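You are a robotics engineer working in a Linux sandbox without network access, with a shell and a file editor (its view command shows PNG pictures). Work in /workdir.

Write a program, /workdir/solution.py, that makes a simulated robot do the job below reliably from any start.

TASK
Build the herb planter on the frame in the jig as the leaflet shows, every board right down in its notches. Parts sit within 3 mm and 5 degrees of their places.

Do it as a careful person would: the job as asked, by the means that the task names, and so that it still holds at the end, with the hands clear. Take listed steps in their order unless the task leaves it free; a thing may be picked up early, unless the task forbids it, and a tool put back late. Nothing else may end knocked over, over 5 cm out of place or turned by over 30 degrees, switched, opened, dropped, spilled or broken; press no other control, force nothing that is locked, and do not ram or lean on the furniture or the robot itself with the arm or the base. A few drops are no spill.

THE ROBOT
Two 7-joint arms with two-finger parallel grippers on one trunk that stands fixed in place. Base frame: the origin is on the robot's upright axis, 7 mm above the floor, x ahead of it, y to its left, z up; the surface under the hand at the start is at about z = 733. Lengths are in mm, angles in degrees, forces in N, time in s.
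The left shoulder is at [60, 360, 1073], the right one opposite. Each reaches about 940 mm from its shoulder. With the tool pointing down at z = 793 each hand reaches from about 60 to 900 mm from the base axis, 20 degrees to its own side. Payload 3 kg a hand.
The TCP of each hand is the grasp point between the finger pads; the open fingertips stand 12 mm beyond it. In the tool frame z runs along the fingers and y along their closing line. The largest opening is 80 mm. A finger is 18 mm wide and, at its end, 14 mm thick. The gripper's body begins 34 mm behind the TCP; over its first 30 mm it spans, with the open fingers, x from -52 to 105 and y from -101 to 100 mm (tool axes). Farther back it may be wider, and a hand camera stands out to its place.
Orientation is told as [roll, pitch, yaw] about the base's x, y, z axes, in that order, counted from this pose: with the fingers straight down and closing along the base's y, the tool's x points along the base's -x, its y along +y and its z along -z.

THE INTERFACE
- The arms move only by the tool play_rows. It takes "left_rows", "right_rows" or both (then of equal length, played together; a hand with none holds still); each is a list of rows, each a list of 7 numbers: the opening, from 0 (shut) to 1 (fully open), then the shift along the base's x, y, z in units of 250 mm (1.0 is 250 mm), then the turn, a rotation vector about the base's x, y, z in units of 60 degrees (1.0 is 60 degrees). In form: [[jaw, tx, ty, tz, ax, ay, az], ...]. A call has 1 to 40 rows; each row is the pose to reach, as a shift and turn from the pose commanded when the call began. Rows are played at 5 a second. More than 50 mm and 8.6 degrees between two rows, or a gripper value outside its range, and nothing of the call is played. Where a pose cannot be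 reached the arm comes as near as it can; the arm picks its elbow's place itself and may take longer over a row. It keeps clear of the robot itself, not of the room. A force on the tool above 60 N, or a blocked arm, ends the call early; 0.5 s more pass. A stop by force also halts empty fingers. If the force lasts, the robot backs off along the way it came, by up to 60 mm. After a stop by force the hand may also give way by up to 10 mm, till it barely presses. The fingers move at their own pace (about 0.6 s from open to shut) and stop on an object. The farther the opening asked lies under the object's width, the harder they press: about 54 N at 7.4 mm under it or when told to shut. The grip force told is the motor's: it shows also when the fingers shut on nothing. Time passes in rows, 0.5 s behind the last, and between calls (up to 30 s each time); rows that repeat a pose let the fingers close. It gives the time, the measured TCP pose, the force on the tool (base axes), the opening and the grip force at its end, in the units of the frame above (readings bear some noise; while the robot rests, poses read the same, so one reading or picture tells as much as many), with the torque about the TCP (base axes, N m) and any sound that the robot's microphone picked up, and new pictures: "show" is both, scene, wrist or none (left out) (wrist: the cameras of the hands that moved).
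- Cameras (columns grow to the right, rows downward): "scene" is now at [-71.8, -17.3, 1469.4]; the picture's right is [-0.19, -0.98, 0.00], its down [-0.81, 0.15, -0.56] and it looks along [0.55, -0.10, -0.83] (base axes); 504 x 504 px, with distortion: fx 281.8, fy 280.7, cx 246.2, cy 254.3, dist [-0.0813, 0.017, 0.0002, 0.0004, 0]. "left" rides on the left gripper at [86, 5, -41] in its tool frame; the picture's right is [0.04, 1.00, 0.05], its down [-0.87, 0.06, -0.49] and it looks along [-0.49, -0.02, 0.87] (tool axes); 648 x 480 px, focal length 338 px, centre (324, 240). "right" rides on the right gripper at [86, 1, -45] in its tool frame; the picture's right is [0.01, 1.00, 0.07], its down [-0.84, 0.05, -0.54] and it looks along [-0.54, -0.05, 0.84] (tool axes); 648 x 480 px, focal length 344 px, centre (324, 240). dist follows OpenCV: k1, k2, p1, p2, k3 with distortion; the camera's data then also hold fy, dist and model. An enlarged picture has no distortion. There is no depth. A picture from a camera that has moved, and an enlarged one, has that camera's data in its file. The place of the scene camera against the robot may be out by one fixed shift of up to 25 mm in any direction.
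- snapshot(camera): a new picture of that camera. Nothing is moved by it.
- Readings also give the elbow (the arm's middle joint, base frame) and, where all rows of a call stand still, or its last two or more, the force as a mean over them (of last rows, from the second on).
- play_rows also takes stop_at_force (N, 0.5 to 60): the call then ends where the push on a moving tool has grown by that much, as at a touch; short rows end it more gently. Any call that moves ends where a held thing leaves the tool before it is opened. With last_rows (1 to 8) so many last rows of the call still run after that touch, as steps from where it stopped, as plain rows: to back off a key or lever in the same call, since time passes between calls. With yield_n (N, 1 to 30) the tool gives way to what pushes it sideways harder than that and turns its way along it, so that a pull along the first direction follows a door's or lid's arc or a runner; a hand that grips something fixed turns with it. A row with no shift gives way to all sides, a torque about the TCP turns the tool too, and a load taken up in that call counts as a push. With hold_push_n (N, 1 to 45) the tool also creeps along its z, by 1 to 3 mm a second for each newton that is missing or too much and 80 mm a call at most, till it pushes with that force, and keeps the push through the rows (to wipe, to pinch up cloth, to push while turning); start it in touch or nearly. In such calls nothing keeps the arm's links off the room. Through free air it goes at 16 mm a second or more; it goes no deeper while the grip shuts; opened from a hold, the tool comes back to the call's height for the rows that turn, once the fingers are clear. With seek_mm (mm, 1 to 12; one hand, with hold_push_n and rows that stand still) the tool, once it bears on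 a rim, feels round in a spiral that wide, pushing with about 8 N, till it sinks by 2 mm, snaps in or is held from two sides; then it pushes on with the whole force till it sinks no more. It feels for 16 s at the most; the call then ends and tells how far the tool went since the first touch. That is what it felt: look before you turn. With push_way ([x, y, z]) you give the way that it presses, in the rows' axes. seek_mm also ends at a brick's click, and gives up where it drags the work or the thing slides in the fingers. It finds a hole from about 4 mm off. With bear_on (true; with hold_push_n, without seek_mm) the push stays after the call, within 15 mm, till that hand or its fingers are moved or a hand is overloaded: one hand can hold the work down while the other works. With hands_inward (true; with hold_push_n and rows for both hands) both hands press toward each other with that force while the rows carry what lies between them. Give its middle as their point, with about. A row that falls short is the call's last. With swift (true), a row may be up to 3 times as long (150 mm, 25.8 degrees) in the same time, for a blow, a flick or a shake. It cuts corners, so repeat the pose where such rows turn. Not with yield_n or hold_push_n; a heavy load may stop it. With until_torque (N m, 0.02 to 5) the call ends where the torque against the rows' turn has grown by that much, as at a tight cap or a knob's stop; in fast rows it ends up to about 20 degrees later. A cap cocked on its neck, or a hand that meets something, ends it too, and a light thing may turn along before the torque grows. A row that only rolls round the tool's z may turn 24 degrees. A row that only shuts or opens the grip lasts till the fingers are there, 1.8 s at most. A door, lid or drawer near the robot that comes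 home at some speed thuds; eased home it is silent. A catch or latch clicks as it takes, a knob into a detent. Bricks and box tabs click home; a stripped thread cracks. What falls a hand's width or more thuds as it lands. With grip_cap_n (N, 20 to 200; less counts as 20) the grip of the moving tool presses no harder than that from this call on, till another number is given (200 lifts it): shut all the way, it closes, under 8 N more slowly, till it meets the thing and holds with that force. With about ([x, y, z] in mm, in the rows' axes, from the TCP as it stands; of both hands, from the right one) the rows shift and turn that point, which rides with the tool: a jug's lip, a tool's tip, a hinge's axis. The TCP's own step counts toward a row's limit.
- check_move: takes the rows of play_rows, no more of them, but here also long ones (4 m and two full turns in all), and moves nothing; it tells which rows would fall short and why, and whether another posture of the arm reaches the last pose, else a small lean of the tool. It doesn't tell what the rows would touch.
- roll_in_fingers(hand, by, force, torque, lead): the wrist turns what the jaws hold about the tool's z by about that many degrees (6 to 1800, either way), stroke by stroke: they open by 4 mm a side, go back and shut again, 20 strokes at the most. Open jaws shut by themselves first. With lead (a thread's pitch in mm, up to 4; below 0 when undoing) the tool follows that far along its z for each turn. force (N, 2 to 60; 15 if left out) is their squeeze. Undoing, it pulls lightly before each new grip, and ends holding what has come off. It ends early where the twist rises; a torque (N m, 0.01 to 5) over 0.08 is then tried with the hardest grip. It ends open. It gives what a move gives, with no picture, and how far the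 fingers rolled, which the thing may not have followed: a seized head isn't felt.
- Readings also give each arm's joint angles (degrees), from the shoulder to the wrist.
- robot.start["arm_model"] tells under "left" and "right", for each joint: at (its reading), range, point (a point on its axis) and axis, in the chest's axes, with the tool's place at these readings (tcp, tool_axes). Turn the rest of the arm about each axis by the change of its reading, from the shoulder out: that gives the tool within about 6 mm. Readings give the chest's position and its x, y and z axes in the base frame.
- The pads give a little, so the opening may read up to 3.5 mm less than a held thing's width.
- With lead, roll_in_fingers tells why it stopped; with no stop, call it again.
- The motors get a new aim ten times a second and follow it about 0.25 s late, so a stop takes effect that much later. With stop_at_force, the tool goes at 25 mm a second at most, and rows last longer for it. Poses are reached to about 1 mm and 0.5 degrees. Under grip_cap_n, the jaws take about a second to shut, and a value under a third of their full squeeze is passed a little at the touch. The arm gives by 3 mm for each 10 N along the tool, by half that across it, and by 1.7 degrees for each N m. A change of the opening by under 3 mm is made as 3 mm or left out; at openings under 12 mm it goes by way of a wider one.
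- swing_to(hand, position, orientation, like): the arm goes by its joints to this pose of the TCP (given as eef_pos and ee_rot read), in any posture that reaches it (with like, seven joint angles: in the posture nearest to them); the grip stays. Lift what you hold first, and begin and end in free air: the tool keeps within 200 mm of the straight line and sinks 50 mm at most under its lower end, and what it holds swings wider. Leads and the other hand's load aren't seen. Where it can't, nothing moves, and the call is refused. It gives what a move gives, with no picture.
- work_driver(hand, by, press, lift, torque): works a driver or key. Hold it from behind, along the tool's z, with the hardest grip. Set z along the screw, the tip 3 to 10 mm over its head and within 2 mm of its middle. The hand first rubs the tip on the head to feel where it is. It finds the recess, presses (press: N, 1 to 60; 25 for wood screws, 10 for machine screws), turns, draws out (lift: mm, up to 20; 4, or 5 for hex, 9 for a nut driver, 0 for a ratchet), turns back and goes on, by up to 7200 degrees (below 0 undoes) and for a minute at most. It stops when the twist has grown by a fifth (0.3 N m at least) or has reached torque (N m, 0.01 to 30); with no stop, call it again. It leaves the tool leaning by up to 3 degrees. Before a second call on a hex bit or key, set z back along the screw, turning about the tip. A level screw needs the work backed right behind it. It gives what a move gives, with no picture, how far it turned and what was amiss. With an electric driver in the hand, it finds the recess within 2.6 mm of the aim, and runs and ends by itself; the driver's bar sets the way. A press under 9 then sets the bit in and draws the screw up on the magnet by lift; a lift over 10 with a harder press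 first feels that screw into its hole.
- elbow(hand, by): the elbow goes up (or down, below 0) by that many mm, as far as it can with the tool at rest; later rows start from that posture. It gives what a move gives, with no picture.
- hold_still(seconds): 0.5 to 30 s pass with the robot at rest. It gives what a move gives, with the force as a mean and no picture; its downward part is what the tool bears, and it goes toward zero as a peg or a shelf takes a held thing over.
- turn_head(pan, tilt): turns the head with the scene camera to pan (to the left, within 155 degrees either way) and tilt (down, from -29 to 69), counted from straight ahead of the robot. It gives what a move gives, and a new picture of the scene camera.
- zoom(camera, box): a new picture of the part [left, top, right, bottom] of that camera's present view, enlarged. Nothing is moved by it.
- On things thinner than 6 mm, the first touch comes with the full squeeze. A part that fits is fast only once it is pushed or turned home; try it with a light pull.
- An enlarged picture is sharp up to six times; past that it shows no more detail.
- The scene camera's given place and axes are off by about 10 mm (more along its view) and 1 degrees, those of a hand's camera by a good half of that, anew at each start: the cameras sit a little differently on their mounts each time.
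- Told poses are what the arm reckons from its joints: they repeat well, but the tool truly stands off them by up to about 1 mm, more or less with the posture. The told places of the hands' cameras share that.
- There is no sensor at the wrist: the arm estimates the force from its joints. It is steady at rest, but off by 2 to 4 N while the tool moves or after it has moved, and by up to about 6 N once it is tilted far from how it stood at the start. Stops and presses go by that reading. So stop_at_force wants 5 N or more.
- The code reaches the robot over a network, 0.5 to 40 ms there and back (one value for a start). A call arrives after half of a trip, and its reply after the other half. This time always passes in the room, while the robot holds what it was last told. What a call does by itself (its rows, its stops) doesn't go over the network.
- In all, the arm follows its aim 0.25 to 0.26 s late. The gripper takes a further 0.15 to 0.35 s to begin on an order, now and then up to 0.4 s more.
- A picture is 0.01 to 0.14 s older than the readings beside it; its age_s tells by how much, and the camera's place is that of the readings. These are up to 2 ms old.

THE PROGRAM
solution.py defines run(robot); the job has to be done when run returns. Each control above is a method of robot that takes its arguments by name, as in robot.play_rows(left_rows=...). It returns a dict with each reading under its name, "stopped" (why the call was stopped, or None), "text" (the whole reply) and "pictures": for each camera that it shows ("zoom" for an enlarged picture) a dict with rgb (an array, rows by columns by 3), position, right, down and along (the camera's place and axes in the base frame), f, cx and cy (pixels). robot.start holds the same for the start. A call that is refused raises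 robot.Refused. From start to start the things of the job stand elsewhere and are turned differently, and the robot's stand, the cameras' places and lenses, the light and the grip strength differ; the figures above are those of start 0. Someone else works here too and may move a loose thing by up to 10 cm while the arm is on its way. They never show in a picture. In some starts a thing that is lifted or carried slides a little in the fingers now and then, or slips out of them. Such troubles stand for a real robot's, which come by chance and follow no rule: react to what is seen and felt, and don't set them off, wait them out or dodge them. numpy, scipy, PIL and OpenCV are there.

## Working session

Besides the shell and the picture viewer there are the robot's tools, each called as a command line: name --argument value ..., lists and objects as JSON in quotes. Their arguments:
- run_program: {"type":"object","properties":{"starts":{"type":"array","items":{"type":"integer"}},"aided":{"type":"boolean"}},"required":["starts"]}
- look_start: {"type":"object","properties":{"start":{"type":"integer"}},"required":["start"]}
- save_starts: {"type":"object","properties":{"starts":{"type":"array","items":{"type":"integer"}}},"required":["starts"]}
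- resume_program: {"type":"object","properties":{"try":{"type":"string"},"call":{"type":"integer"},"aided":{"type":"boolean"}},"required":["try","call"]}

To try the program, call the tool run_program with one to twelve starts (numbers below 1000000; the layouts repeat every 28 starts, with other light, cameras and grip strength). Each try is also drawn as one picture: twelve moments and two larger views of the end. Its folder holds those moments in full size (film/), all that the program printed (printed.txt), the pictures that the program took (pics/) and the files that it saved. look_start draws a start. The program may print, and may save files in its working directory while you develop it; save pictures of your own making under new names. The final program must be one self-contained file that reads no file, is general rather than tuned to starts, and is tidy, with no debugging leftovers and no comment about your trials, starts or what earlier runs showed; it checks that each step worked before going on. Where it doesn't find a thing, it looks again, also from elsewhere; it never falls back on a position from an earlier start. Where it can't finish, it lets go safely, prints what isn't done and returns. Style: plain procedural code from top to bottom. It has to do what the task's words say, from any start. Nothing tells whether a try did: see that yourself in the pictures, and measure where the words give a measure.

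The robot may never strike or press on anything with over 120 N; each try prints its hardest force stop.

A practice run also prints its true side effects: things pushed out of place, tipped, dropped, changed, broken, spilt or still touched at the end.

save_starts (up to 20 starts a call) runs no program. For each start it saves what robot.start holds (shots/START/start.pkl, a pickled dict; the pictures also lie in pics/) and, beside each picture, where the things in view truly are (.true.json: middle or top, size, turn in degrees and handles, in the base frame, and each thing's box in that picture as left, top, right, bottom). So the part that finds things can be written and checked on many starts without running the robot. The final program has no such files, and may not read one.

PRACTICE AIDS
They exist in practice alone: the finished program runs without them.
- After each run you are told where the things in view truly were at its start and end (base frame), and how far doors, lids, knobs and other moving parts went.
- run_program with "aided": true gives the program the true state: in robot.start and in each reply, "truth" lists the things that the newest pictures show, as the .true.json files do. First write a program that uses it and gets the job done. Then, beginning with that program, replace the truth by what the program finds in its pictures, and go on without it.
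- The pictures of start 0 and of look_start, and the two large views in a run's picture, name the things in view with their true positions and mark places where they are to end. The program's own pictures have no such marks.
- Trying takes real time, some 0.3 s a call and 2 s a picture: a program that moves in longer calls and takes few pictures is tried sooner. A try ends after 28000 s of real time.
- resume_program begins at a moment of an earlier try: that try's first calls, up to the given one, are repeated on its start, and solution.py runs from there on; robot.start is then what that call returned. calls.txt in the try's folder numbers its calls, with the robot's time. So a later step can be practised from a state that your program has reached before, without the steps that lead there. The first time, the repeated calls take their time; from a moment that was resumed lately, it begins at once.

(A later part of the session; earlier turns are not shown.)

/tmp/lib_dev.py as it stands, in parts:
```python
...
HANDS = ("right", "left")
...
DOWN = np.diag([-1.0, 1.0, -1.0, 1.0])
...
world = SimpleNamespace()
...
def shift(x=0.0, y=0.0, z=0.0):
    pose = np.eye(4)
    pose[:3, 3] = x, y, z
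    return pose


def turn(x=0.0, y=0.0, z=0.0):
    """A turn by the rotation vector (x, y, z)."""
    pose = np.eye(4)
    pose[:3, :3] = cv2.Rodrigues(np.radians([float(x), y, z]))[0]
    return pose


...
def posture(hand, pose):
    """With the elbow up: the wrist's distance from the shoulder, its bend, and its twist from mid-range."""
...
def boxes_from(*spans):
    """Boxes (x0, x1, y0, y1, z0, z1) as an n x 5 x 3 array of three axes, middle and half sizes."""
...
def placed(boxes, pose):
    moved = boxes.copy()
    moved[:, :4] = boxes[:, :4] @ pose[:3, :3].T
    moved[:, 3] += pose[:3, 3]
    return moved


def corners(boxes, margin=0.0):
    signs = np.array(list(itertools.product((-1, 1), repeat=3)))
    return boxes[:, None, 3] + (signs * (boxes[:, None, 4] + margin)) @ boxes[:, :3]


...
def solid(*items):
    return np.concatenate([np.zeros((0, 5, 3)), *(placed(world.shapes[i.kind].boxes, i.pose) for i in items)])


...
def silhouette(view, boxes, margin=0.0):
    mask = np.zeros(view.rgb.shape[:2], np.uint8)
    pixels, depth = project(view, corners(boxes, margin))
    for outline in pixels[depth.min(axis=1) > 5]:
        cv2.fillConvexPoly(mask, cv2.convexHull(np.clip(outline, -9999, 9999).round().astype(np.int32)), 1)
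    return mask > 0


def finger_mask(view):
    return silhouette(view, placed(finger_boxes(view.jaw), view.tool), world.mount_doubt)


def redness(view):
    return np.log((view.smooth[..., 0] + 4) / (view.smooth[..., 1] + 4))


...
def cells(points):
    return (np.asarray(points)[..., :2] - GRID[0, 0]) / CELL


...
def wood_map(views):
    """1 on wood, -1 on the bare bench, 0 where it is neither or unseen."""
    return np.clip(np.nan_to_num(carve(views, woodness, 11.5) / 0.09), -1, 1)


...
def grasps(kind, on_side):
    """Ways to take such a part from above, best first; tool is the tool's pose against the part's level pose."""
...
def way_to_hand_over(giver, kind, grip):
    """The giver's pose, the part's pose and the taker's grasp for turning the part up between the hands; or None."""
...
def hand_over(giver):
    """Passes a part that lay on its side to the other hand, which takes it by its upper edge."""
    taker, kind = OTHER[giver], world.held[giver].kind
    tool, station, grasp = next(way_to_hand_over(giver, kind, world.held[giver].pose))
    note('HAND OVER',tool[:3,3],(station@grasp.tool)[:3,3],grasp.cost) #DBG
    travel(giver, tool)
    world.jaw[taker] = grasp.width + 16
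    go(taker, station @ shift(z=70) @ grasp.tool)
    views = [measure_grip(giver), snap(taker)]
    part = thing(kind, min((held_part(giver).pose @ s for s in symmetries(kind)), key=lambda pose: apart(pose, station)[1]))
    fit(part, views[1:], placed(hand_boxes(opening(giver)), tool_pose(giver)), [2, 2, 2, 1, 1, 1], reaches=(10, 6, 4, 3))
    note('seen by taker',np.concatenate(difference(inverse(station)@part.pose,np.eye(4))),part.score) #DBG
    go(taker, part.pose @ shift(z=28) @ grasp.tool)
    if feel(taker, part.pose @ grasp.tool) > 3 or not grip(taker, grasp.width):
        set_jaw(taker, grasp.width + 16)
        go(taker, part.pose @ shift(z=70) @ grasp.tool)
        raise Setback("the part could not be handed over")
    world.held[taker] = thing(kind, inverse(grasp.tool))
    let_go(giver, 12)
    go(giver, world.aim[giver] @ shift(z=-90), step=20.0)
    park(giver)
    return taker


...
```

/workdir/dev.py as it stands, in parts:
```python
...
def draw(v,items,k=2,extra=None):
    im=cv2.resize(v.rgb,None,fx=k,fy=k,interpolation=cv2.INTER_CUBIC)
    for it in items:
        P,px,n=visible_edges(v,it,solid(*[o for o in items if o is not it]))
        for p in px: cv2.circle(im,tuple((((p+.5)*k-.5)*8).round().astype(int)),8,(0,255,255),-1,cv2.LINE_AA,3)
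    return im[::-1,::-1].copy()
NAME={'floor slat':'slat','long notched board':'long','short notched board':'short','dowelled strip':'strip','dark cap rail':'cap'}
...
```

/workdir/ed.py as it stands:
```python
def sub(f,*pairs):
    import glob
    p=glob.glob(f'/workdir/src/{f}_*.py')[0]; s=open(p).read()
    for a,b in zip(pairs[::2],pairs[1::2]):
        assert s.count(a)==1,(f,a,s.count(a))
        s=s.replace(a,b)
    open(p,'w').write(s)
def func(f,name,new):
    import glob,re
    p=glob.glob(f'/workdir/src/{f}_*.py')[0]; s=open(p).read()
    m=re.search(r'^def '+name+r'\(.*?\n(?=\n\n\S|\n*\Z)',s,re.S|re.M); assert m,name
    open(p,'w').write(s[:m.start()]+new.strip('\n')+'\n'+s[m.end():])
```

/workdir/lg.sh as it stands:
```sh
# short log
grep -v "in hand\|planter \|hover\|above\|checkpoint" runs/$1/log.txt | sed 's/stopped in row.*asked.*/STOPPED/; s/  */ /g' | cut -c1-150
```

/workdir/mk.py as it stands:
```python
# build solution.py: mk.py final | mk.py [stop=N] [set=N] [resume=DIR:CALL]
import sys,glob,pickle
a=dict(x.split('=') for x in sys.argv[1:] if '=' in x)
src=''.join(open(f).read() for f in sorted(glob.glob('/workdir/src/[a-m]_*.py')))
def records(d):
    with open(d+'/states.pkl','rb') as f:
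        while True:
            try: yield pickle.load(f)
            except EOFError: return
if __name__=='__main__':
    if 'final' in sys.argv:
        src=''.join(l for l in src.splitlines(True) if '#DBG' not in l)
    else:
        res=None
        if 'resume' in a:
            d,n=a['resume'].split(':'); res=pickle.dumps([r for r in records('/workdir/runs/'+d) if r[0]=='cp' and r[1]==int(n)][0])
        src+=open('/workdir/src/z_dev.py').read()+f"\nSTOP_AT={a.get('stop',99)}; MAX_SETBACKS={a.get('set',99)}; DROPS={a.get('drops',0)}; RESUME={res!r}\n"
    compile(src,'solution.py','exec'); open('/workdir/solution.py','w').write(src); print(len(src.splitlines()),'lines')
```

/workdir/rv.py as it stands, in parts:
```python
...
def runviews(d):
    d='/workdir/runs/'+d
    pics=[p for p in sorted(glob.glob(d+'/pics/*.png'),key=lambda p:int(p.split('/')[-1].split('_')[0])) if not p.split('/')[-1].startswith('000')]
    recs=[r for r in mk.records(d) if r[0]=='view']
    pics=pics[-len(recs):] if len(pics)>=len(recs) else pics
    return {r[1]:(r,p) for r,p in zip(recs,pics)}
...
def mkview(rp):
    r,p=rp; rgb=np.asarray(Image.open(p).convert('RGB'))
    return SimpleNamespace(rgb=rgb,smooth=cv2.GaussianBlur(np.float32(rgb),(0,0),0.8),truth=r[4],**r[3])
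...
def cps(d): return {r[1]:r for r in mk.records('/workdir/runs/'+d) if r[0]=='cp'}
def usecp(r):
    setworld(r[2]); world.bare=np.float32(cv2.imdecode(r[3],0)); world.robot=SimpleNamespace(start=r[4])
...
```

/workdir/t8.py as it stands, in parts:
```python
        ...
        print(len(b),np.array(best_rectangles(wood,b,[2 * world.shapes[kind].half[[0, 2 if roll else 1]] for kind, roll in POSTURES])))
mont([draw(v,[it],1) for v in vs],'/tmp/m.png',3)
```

```bash
cd /workdir && python - <<'E'
import sys; sys.path.insert(0,'/workdir')
from ed import *
sub('i','next(way_to_hand_over(giver, kind, world.held[giver].pose))','way_to_hand_over(giver, kind, world.held[giver].pose)')
E
bash lg.sh 017_start10 | grep "PICK\|SET\|SEAT" | head -14;  bash lg.sh 017_start14 | grep "PICK\|SET\|SEAT" | head -14; cat > sv.py <<'E'
# survey views of a run: surveys(run) -> list of (views, checkpoint after)
from rv import *
import dev
dev.note=note
def surveys(run):
    R=runviews(run); C=cps(run); out=[]; cur=[]
    ends=[int(l.split()[0]) for l in open(f'/workdir/runs/{run}/log.txt') if ' loose [' in l]
    last=0
    for e in ends:
        ks=[k for k in R if last<k<=e and R[k][0][3]['told'][2,3]>1090 and R[k][0][3]['jaw']>75]
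        c=[k for k in C if k>=e]
        if c: out.append((ks,min(c)))
        last=e
    return R,C,out
def loadsurvey(run,i=-1):
    R,C,S=surveys(run); ks,c=S[i]; usecp(C[c]); grasps.cache_clear()
    return [mkview(R[k]) for k in ks]
def truths(views):
    T={}
    for v in views:
        for t in v.truth or []:
            if t['name'] in NAME: T[(t['name'],*np.round(np.array(t['centre'])/3))]=t
    out=[]
    for t in T.values():
        if all(np.linalg.norm(np.subtract(t['centre'],u['centre']))>4 for u in out): out.append(t)
    return out
def showmap(views,items,path='/tmp/m.png',k=1):
    w=wood_map(views); im=np.dstack([np.uint8(127+127*w)]*3)
    for it in items:
        cv2.polylines(im,[cv2.convexHull(cells(corners(solid(it))).reshape(-1,2).round().astype(np.int32))],True,(255,0,0),1)
    im=im.transpose(1,0,2)[::-1,::-1]; Image.fromarray(im).save(path); return im
E
python - <<'E'
from sv import *
V=loadsurvey('017_start28',0); print(len(V),world.scale,world.bench,world.grey)
im=showmap(V,world.loose)
row=np.hstack([draw(V[i],world.loose,0.56) for i in (1,4,9)]); row=np.pad(row,((0,0),(0,im.shape[1]-row.shape[1]),(0,0)))
Image.fromarray(np.vstack([im,row])).save('/tmp/v.png')
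E
```

```text
 47 71.4 PICK right slat 2 [ 773.44 -262.11 740.14] grip [-0. 0. 14.18] jaw 55.06 cost 5.09 True
 64 109.8 SEATED slat 0 [-0.91 -0.28 0.02] [-0.05 -0.01 -0.03] 0.82
 64 109.8 PICK right slat 2 [ 819.67 -121.98 740.14] grip [-0. 1.09 10.38] jaw 55.06 cost 10.17 False
 72 121.5 SET DOWN [440.03 10.56 750.73]
 79 133.7 PICK left slat 2 [441.26 9.94 740.14] grip [-0.37 -0. 8.13] jaw 55.06 cost 3.61 True
 100 161.6 SEATED slat 1 [0.57 0.35 0. ] [-0.1 -0.08 -0.02] 0.77
 100 161.6 PICK right slat 2 [ 903.59 -216.1 740.14] grip [32.59 -0. 21.48] jaw 55.06 cost 9.9 False
 109 177.4 SET DOWN [ 456.82 -410.41 749.35]
 115 190.2 PICK right slat 2 [ 420.1 -414.25 740.14] grip [-1.16 0. 9.2 ] jaw 55.06 cost 7.87 False
 122 198.3 SET DOWN [ 420.82 -413.55 748.49]
 126 204.8 PICK right slat 2 [ 419.41 -413.68 740.14] grip [-1.16 0. 9.2 ] jaw 55.06 cost 7.87 False
 133 212.3 SET DOWN [ 421.86 -413.5 749.15]
 137 218.8 PICK right slat 2 [ 420.26 -413.73 740.14] grip [-1.16 0. 9.2 ] jaw 55.06 cost 7.87 False
 144 226.7 SET DOWN [ 421.37 -413.53 748.93]
 59 104.5 SETBACK things are not where they were
 103 160.1 PICK right slat 2 [ 758.65 -403.43 741.63] grip [ 0. 0. 14.17] jaw 54.42 cost 4.75 True
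 122 195.7 SEATED slat 0 [0.4 0.18 0.05] [ 0.23 0.08 -0.16] 0.82
 122 195.7 PICK right slat 2 [ 795.62 -499.37 741.62] grip [ 0. -0. 6.82] jaw 54.42 cost 3.01 True
 139 216.6 SEATED slat 1 [0.79 0.6 0.18] [ 0.2 0.16 -0.1 ] 0.83
 139 216.6 PICK right slat 2 [ 914.89 -443.68 741.63] grip [31.85 0. 21.35] jaw 54.42 cost 9.9 False
 147 229.6 SET DOWN [ 419.61 -381.5 750.86]
 152 242.1 PICK left slat 2 [ 387. -363.22 741.63] grip [-11.04 -0. 6.82] jaw 54.42 cost 7.39 False
 165 263.7 SET DOWN [ 418.32 -162.93 748.66]
 172 278.1 PICK left slat 2 [ 407.05 -163.25 741.63] grip [-0. -0. 6.82] jaw 54.42 cost 6.47 False
 179 286.4 SET DOWN [ 407.71 -163.03 747.39]
 183 294.0 PICK left slat 2 [ 407.29 -163.75 741.63] grip [0. 0. 6.82] jaw 54.42 cost 6.47 False
 190 302.0 SET DOWN [ 406.99 -163.05 747.87]
 194 309.3 PICK left slat 2 [ 407.13 -162.96 741.63] grip [0. 0. 6.82] jaw 54.42 cost 6.47 False
22 1.055120851371201 733.4477244528538 {'left': np.float32(0.01669554), 'right': np.float32(0.305183)}
```

View /tmp/v.png

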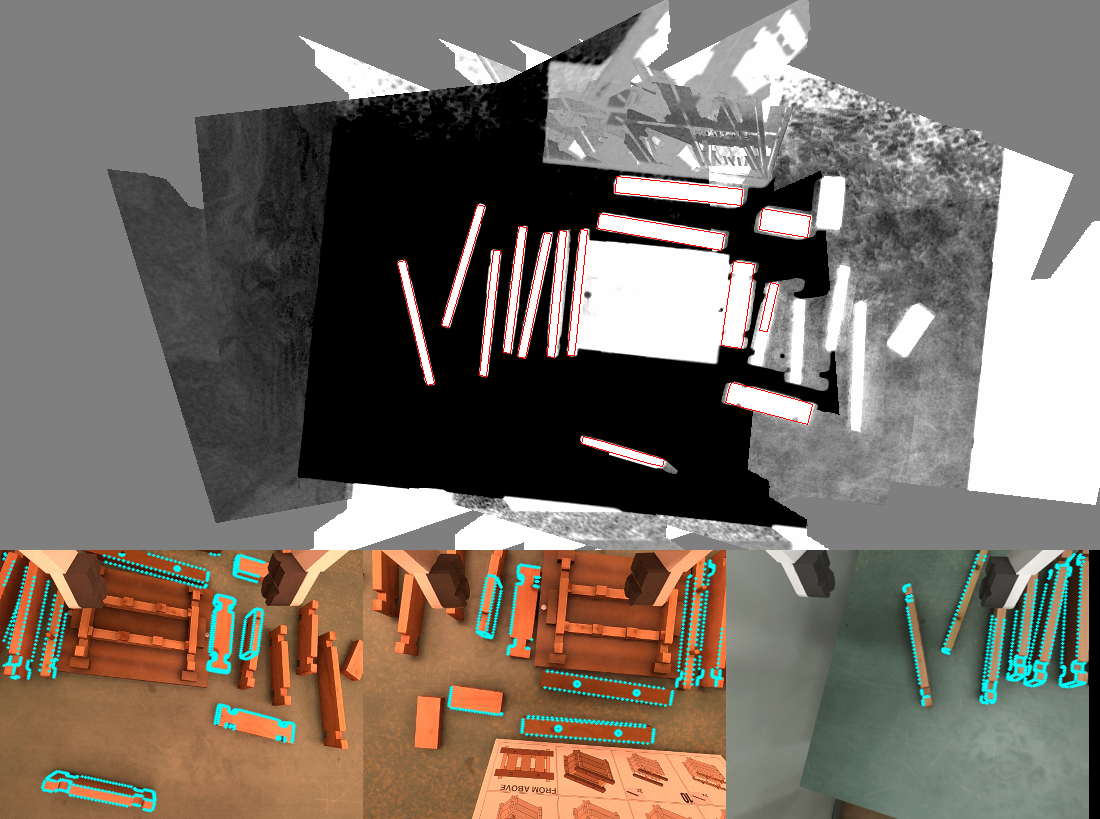

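```bash
cd /workdir && cat > t11.py <<'E'
from sv import *
import os
for run in sys.argv[1:]:
    V=loadsurvey(run,0); o=[]
    for h in HANDS:
        B=[];W=[];F=[];M=[]
        for v in [v for v in V if v.hand==h]:
            r=redness(v); fm=finger_mask(v)
            area=silhouette(v,placed(boxes_from(*[(x,x+100,y,y+100,0,0) for x in range(-600,600,100) for y in range(-370,200,100)]),world.jig.pose))
            allm=silhouette(v,solid(*world.fixed,*world.loose),4); pm=silhouette(v,solid(*world.loose),-2)
            b=r[area&~allm&~fm]; w=r[pm&~fm]
            if len(b)>3000: B.append(np.percentile(b,[5,50,95]))
            if len(w)>500: W.append(np.percentile(w,[2,50]))
            F.append(np.percentile(v.rgb[fm][:,0],90))
        B=np.array(B);W=np.array(W); b=np.median(B[:,1])
        o.append(f"{h[0]} grey{world.grey[h]-b:5.2f} bench {b:5.2f} sd {B[:,1].std():.2f} p95 {np.median(B[:,2])-b:.2f} wood {np.median(W[:,0])-b:.2f} {np.median(W[:,1])-b:.2f} R{np.median(F):.0f}")
    print(run[4:],' | '.join(o))
E
python t11.py $(cd runs; ls -d 016* 017*)
```

```text
start0 r grey 0.18 bench -0.15 sd 0.01 p95 0.07 wood 0.41 0.51 R204 | l grey 0.16 bench -0.16 sd 0.01 p95 0.05 wood 0.36 0.43 R159
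start1 r grey 0.15 bench -0.23 sd 0.01 p95 0.05 wood 0.36 0.42 R204 | l grey 0.15 bench -0.21 sd 0.01 p95 0.05 wood 0.35 0.42 R158
start2 r grey 0.11 bench -0.09 sd 0.00 p95 0.04 wood 0.25 0.30 R216 | l grey 0.12 bench -0.13 sd 0.01 p95 0.04 wood 0.29 0.34 R218
start3 r grey 0.12 bench -0.12 sd 0.01 p95 0.03 wood 0.30 0.38 R196 | l grey 0.14 bench -0.12 sd 0.01 p95 0.05 wood 0.31 0.38 R188
start4 r grey 0.13 bench -0.12 sd 0.01 p95 0.04 wood 0.30 0.36 R219 | l grey 0.17 bench -0.06 sd 0.01 p95 0.05 wood 0.37 0.42 R169
start5 r grey 0.14 bench -0.13 sd 0.01 p95 0.05 wood 0.33 0.38 R240 | l grey 0.13 bench -0.12 sd 0.01 p95 0.04 wood 0.30 0.36 R152
start6 r grey 0.16 bench -0.19 sd 0.01 p95 0.05 wood 0.33 0.39 R214 | l grey 0.15 bench -0.13 sd 0.01 p95 0.05 wood 0.31 0.36 R176
start7 r grey 0.12 bench -0.06 sd 0.01 p95 0.04 wood 0.29 0.36 R200 | l grey 0.14 bench -0.09 sd 0.01 p95 0.05 wood 0.33 0.38 R174
start8 r grey 0.19 bench -0.21 sd 0.01 p95 0.05 wood 0.41 0.47 R206 | l grey 0.17 bench -0.21 sd 0.01 p95 0.05 wood 0.37 0.43 R172
start9 r grey 0.15 bench -0.18 sd 0.01 p95 0.05 wood 0.32 0.39 R212 | l grey 0.13 bench -0.00 sd 0.01 p95 0.04 wood 0.27 0.35 R220
start10 r grey 0.17 bench -0.22 sd 0.01 p95 0.04 wood 0.31 0.36 R238 | l grey 0.16 bench -0.14 sd 0.01 p95 0.05 wood 0.36 0.42 R209
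start11 r grey 0.13 bench -0.22 sd 0.01 p95 0.04 wood 0.30 0.39 R194 | l grey 0.13 bench -0.17 sd 0.01 p95 0.04 wood 0.36 0.41 R170
start12 r grey 0.10 bench -0.12 sd 0.01 p95 0.04 wood 0.29 0.35 R192 | l grey 0.10 bench -0.10 sd 0.00 p95 0.04 wood 0.30 0.35 R199
start13 r grey 0.16 bench -0.10 sd 0.01 p95 0.05 wood 0.35 0.42 R225 | l grey 0.14 bench -0.13 sd 0.00 p95 0.05 wood 0.31 0.36 R201
start14 r grey 0.10 bench -0.14 sd 0.01 p95 0.03 wood 0.29 0.36 R226 | l grey 0.11 bench -0.14 sd 0.00 p95 0.04 wood 0.34 0.42 R174
start15 r grey 0.13 bench -0.12 sd 0.01 p95 0.04 wood 0.27 0.36 R222 | l grey 0.13 bench  0.00 sd 0.01 p95 0.06 wood 0.27 0.35 R208
start16 r grey 0.11 bench -0.14 sd 0.01 p95 0.04 wood 0.26 0.36 R236 | l grey 0.09 bench -0.09 sd 0.00 p95 0.03 wood 0.23 0.30 R214
start17 r grey 0.12 bench -0.12 sd 0.01 p95 0.03 wood 0.29 0.34 R222 | l grey 0.12 bench -0.15 sd 0.01 p95 0.03 wood 0.26 0.30 R175
start18 r grey 0.13 bench -0.14 sd 0.01 p95 0.04 wood 0.28 0.34 R207 | l grey 0.13 bench -0.14 sd 0.00 p95 0.04 wood 0.29 0.33 R190
start19 r grey 0.13 bench -0.07 sd 0.01 p95 0.05 wood 0.33 0.43 R188 | l grey 0.12 bench -0.05 sd 0.01 p95 0.05 wood 0.31 0.40 R186
start28 r grey-0.02 bench  0.32 sd 0.01 p95 0.36 wood 0.32 0.50 R255 | l grey 0.14 bench -0.12 sd 0.01 p95 0.04 wood 0.29 0.43 R157
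start29 r grey 0.10 bench -0.11 sd 0.01 p95 0.04 wood 0.24 0.34 R243 | l grey 0.09 bench -0.02 sd 0.00 p95 0.04 wood 0.23 0.34 R226
```

save_starts --starts '[30,31,32,33,34,35,36,37,38,39,40,41,42,43,44,45,46,47,56,57]'

```text
shots/30: start.pkl, pics/000_scene.true.json, pics/000_right.true.json, pics/000_left.true.json
shots/31: start.pkl, pics/000_scene.true.json, pics/000_right.true.json, pics/000_left.true.json
shots/32: start.pkl, pics/000_scene.true.json, pics/000_right.true.json, pics/000_left.true.json
shots/33: start.pkl, pics/000_scene.true.json, pics/000_right.true.json, pics/000_left.true.json
shots/34: start.pkl, pics/000_scene.true.json, pics/000_right.true.json, pics/000_left.true.json
shots/35: start.pkl, pics/000_scene.true.json, pics/000_right.true.json, pics/000_left.true.json
shots/36: start.pkl, pics/000_scene.true.json, pics/000_right.true.json, pics/000_left.true.json
shots/37: start.pkl, pics/000_scene.true.json, pics/000_right.true.json, pics/000_left.true.json
shots/38: start.pkl, pics/000_scene.true.json, pics/000_right.true.json, pics/000_left.true.json
shots/39: start.pkl, pics/000_scene.true.json, pics/000_right.true.json, pics/000_left.true.json
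shots/40: start.pkl, pics/000_scene.true.json, pics/000_right.true.json, pics/000_left.true.json
shots/41: start.pkl, pics/000_scene.true.json, pics/000_right.true.json, pics/000_left.true.json
shots/42: start.pkl, pics/000_scene.true.json, pics/000_right.true.json, pics/000_left.true.json
shots/43: start.pkl, pics/000_scene.true.json, pics/000_right.true.json, pics/000_left.true.json
shots/44: start.pkl, pics/000_scene.true.json, pics/000_right.true.json, pics/000_left.true.json
shots/45: start.pkl, pics/000_scene.true.json, pics/000_right.true.json, pics/000_left.true.json
shots/46: start.pkl, pics/000_scene.true.json, pics/000_right.true.json, pics/000_left.true.json
shots/47: start.pkl, pics/000_scene.true.json, pics/000_right.true.json, pics/000_left.true.json
shots/56: start.pkl, pics/000_scene.true.json, pics/000_right.true.json, pics/000_left.true.json
shots/57: start.pkl, pics/000_scene.true.json, pics/000_right.true.json, pics/000_left.true.json
```

save_starts --starts '[58,59,60,61,62,63,64,65,66,67,68,69,70,71,72,73,74,75,84,85]'

```text
shots/58: start.pkl, pics/000_scene.true.json, pics/000_right.true.json, pics/000_left.true.json
shots/59: start.pkl, pics/000_scene.true.json, pics/000_right.true.json, pics/000_left.true.json
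shots/60: start.pkl, pics/000_scene.true.json, pics/000_right.true.json, pics/000_left.true.json
shots/61: start.pkl, pics/000_scene.true.json, pics/000_right.true.json, pics/000_left.true.json
shots/62: start.pkl, pics/000_scene.true.json, pics/000_right.true.json, pics/000_left.true.json
shots/63: start.pkl, pics/000_scene.true.json, pics/000_right.true.json, pics/000_left.true.json
shots/64: start.pkl, pics/000_scene.true.json, pics/000_right.true.json, pics/000_left.true.json
shots/65: start.pkl, pics/000_scene.true.json, pics/000_right.true.json, pics/000_left.true.json
shots/66: start.pkl, pics/000_scene.true.json, pics/000_right.true.json, pics/000_left.true.json
shots/67: start.pkl, pics/000_scene.true.json, pics/000_right.true.json, pics/000_left.true.json
shots/68: start.pkl, pics/000_scene.true.json, pics/000_right.true.json, pics/000_left.true.json
shots/69: start.pkl, pics/000_scene.true.json, pics/000_right.true.json, pics/000_left.true.json
shots/70: start.pkl, pics/000_scene.true.json, pics/000_right.true.json, pics/000_left.true.json
shots/71: start.pkl, pics/000_scene.true.json, pics/000_right.true.json, pics/000_left.true.json
shots/72: start.pkl, pics/000_scene.true.json, pics/000_right.true.json, pics/000_left.true.json
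shots/73: start.pkl, pics/000_scene.true.json, pics/000_right.true.json, pics/000_left.true.json
shots/74: start.pkl, pics/000_scene.true.json, pics/000_right.true.json, pics/000_left.true.json
shots/75: start.pkl, pics/000_scene.true.json, pics/000_right.true.json, pics/000_left.true.json
shots/84: start.pkl, pics/000_scene.true.json, pics/000_right.true.json, pics/000_left.true.json
shots/85: start.pkl, pics/000_scene.true.json, pics/000_right.true.json, pics/000_left.true.json
```

save_starts --starts '[86,87,88,89,90,91,92,93,94,95,96,97,98,99,100,101,102,103,112,113]'

```text
shots/86: start.pkl, pics/000_scene.true.json, pics/000_right.true.json, pics/000_left.true.json
shots/87: start.pkl, pics/000_scene.true.json, pics/000_right.true.json, pics/000_left.true.json
shots/88: start.pkl, pics/000_scene.true.json, pics/000_right.true.json, pics/000_left.true.json
shots/89: start.pkl, pics/000_scene.true.json, pics/000_right.true.json, pics/000_left.true.json
shots/90: start.pkl, pics/000_scene.true.json, pics/000_right.true.json, pics/000_left.true.json
shots/91: start.pkl, pics/000_scene.true.json, pics/000_right.true.json, pics/000_left.true.json
shots/92: start.pkl, pics/000_scene.true.json, pics/000_right.true.json, pics/000_left.true.json
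shots/93: start.pkl, pics/000_scene.true.json, pics/000_right.true.json, pics/000_left.true.json
shots/94: start.pkl, pics/000_scene.true.json, pics/000_right.true.json, pics/000_left.true.json
shots/95: start.pkl, pics/000_scene.true.json, pics/000_right.true.json, pics/000_left.true.json
shots/96: start.pkl, pics/000_scene.true.json, pics/000_right.true.json, pics/000_left.true.json
shots/97: start.pkl, pics/000_scene.true.json, pics/000_right.true.json, pics/000_left.true.json
shots/98: start.pkl, pics/000_scene.true.json, pics/000_right.true.json, pics/000_left.true.json
shots/99: start.pkl, pics/000_scene.true.json, pics/000_right.true.json, pics/000_left.true.json
shots/100: start.pkl, pics/000_scene.true.json, pics/000_right.true.json, pics/000_left.true.json
shots/101: start.pkl, pics/000_scene.true.json, pics/000_right.true.json, pics/000_left.true.json
shots/102: start.pkl, pics/000_scene.true.json, pics/000_right.true.json, pics/000_left.true.json
shots/103: start.pkl, pics/000_scene.true.json, pics/000_right.true.json, pics/000_left.true.json
shots/112: start.pkl, pics/000_scene.true.json, pics/000_right.true.json, pics/000_left.true.json
shots/113: start.pkl, pics/000_scene.true.json, pics/000_right.true.json, pics/000_left.true.json
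```

```bash
cd /workdir && python - <<'E'
from PIL import Image, ImageDraw
import glob
ss=sorted(int(p.split('/')[1]) for p in glob.glob('shots/*') if int(p.split('/')[1])>=30)
W,H=130,96; im=Image.new('RGB',(W*12,H*10))
for i,s in enumerate(ss):
    for j,c in enumerate(('left','right')):
        im.paste(Image.open(f'shots/{s}/pics/000_{c}.png').convert('RGB').resize((W,H)),((i%6*2+j)*W,i//6*H))
    ImageDraw.Draw(im).text((i%6*2*W+2,i//6*H+2),str(s),fill=(255,255,0))
im.save('/tmp/v.png')
E
```

```text
(no output)
```

View /tmp/v.png

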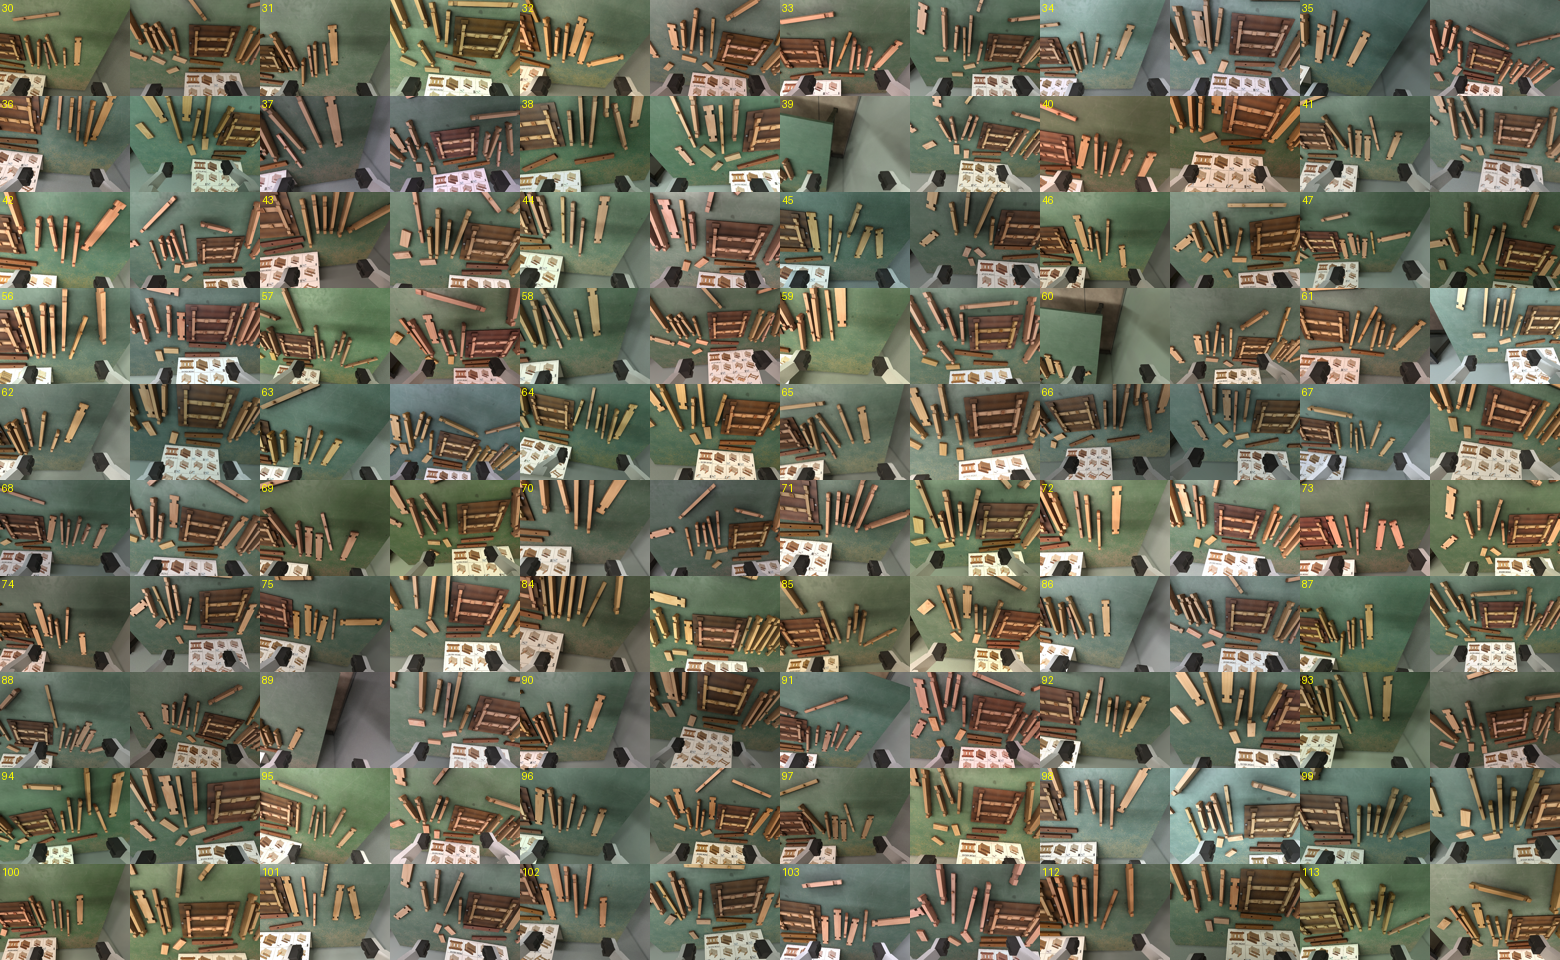

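```bash
cd /workdir && cat > t10.py <<'E'
from sv import *
V=loadsurvey('017_start10',0)
h='right'; side=-1
def P(x,y,turned):
    goal = shift(x, y, 1110) @ turned @ DOWN @ shift(*-world.bracket[h][:3, 3]); return goal
for name,f in (('near',lambda y:P(470,y,turn(x=10)@turn(y=25))),('near',lambda y:P(470,y,turn(x=-10)@turn(y=25))),('across',lambda y:P(610,y,turn(z=90)@turn(y=10))),
    ('far',lambda y:P(760,y,turn(z=min(180,218-abs(y)/11))@turn(y=36))),('far2',lambda y:P(820,y,turn(z=min(180,218-abs(y)/11))@turn(y=28))),('far3',lambda y:P(810,y,turn(z=min(185,210-abs(y)/12))@turn(y=29)))):
    print(name,[tuple(int(x) for x in posture(h,f(y))) for y in range(-70,-771,-140)])
E
python t10.py
```

```text
near [(566, 81, -62), (524, 82, -51), (512, 84, -39), (532, 87, -27), (579, 90, -16), (650, 97, -6)]
near [(589, 91, -75), (537, 87, -64), (513, 85, -52), (520, 82, -40), (557, 81, -28), (620, 82, -18)]
across [(624, 74, 6), (555, 67, 15), (510, 61, 27), (495, 58, 41), (514, 56, 55), (563, 57, 68)]
far [(542, 21, 76), (488, 11, 85), (466, 6, 128), (478, 7, 160), (516, 9, 143), (576, 15, 130)]
far2 [(601, 33, 97), (555, 26, 112), (536, 23, 133), (548, 24, 141), (582, 27, 135), (639, 34, 128)]
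far3 [(586, 29, 103), (541, 22, 121), (525, 20, 135), (536, 21, 132), (571, 24, 129), (629, 31, 124)]
```

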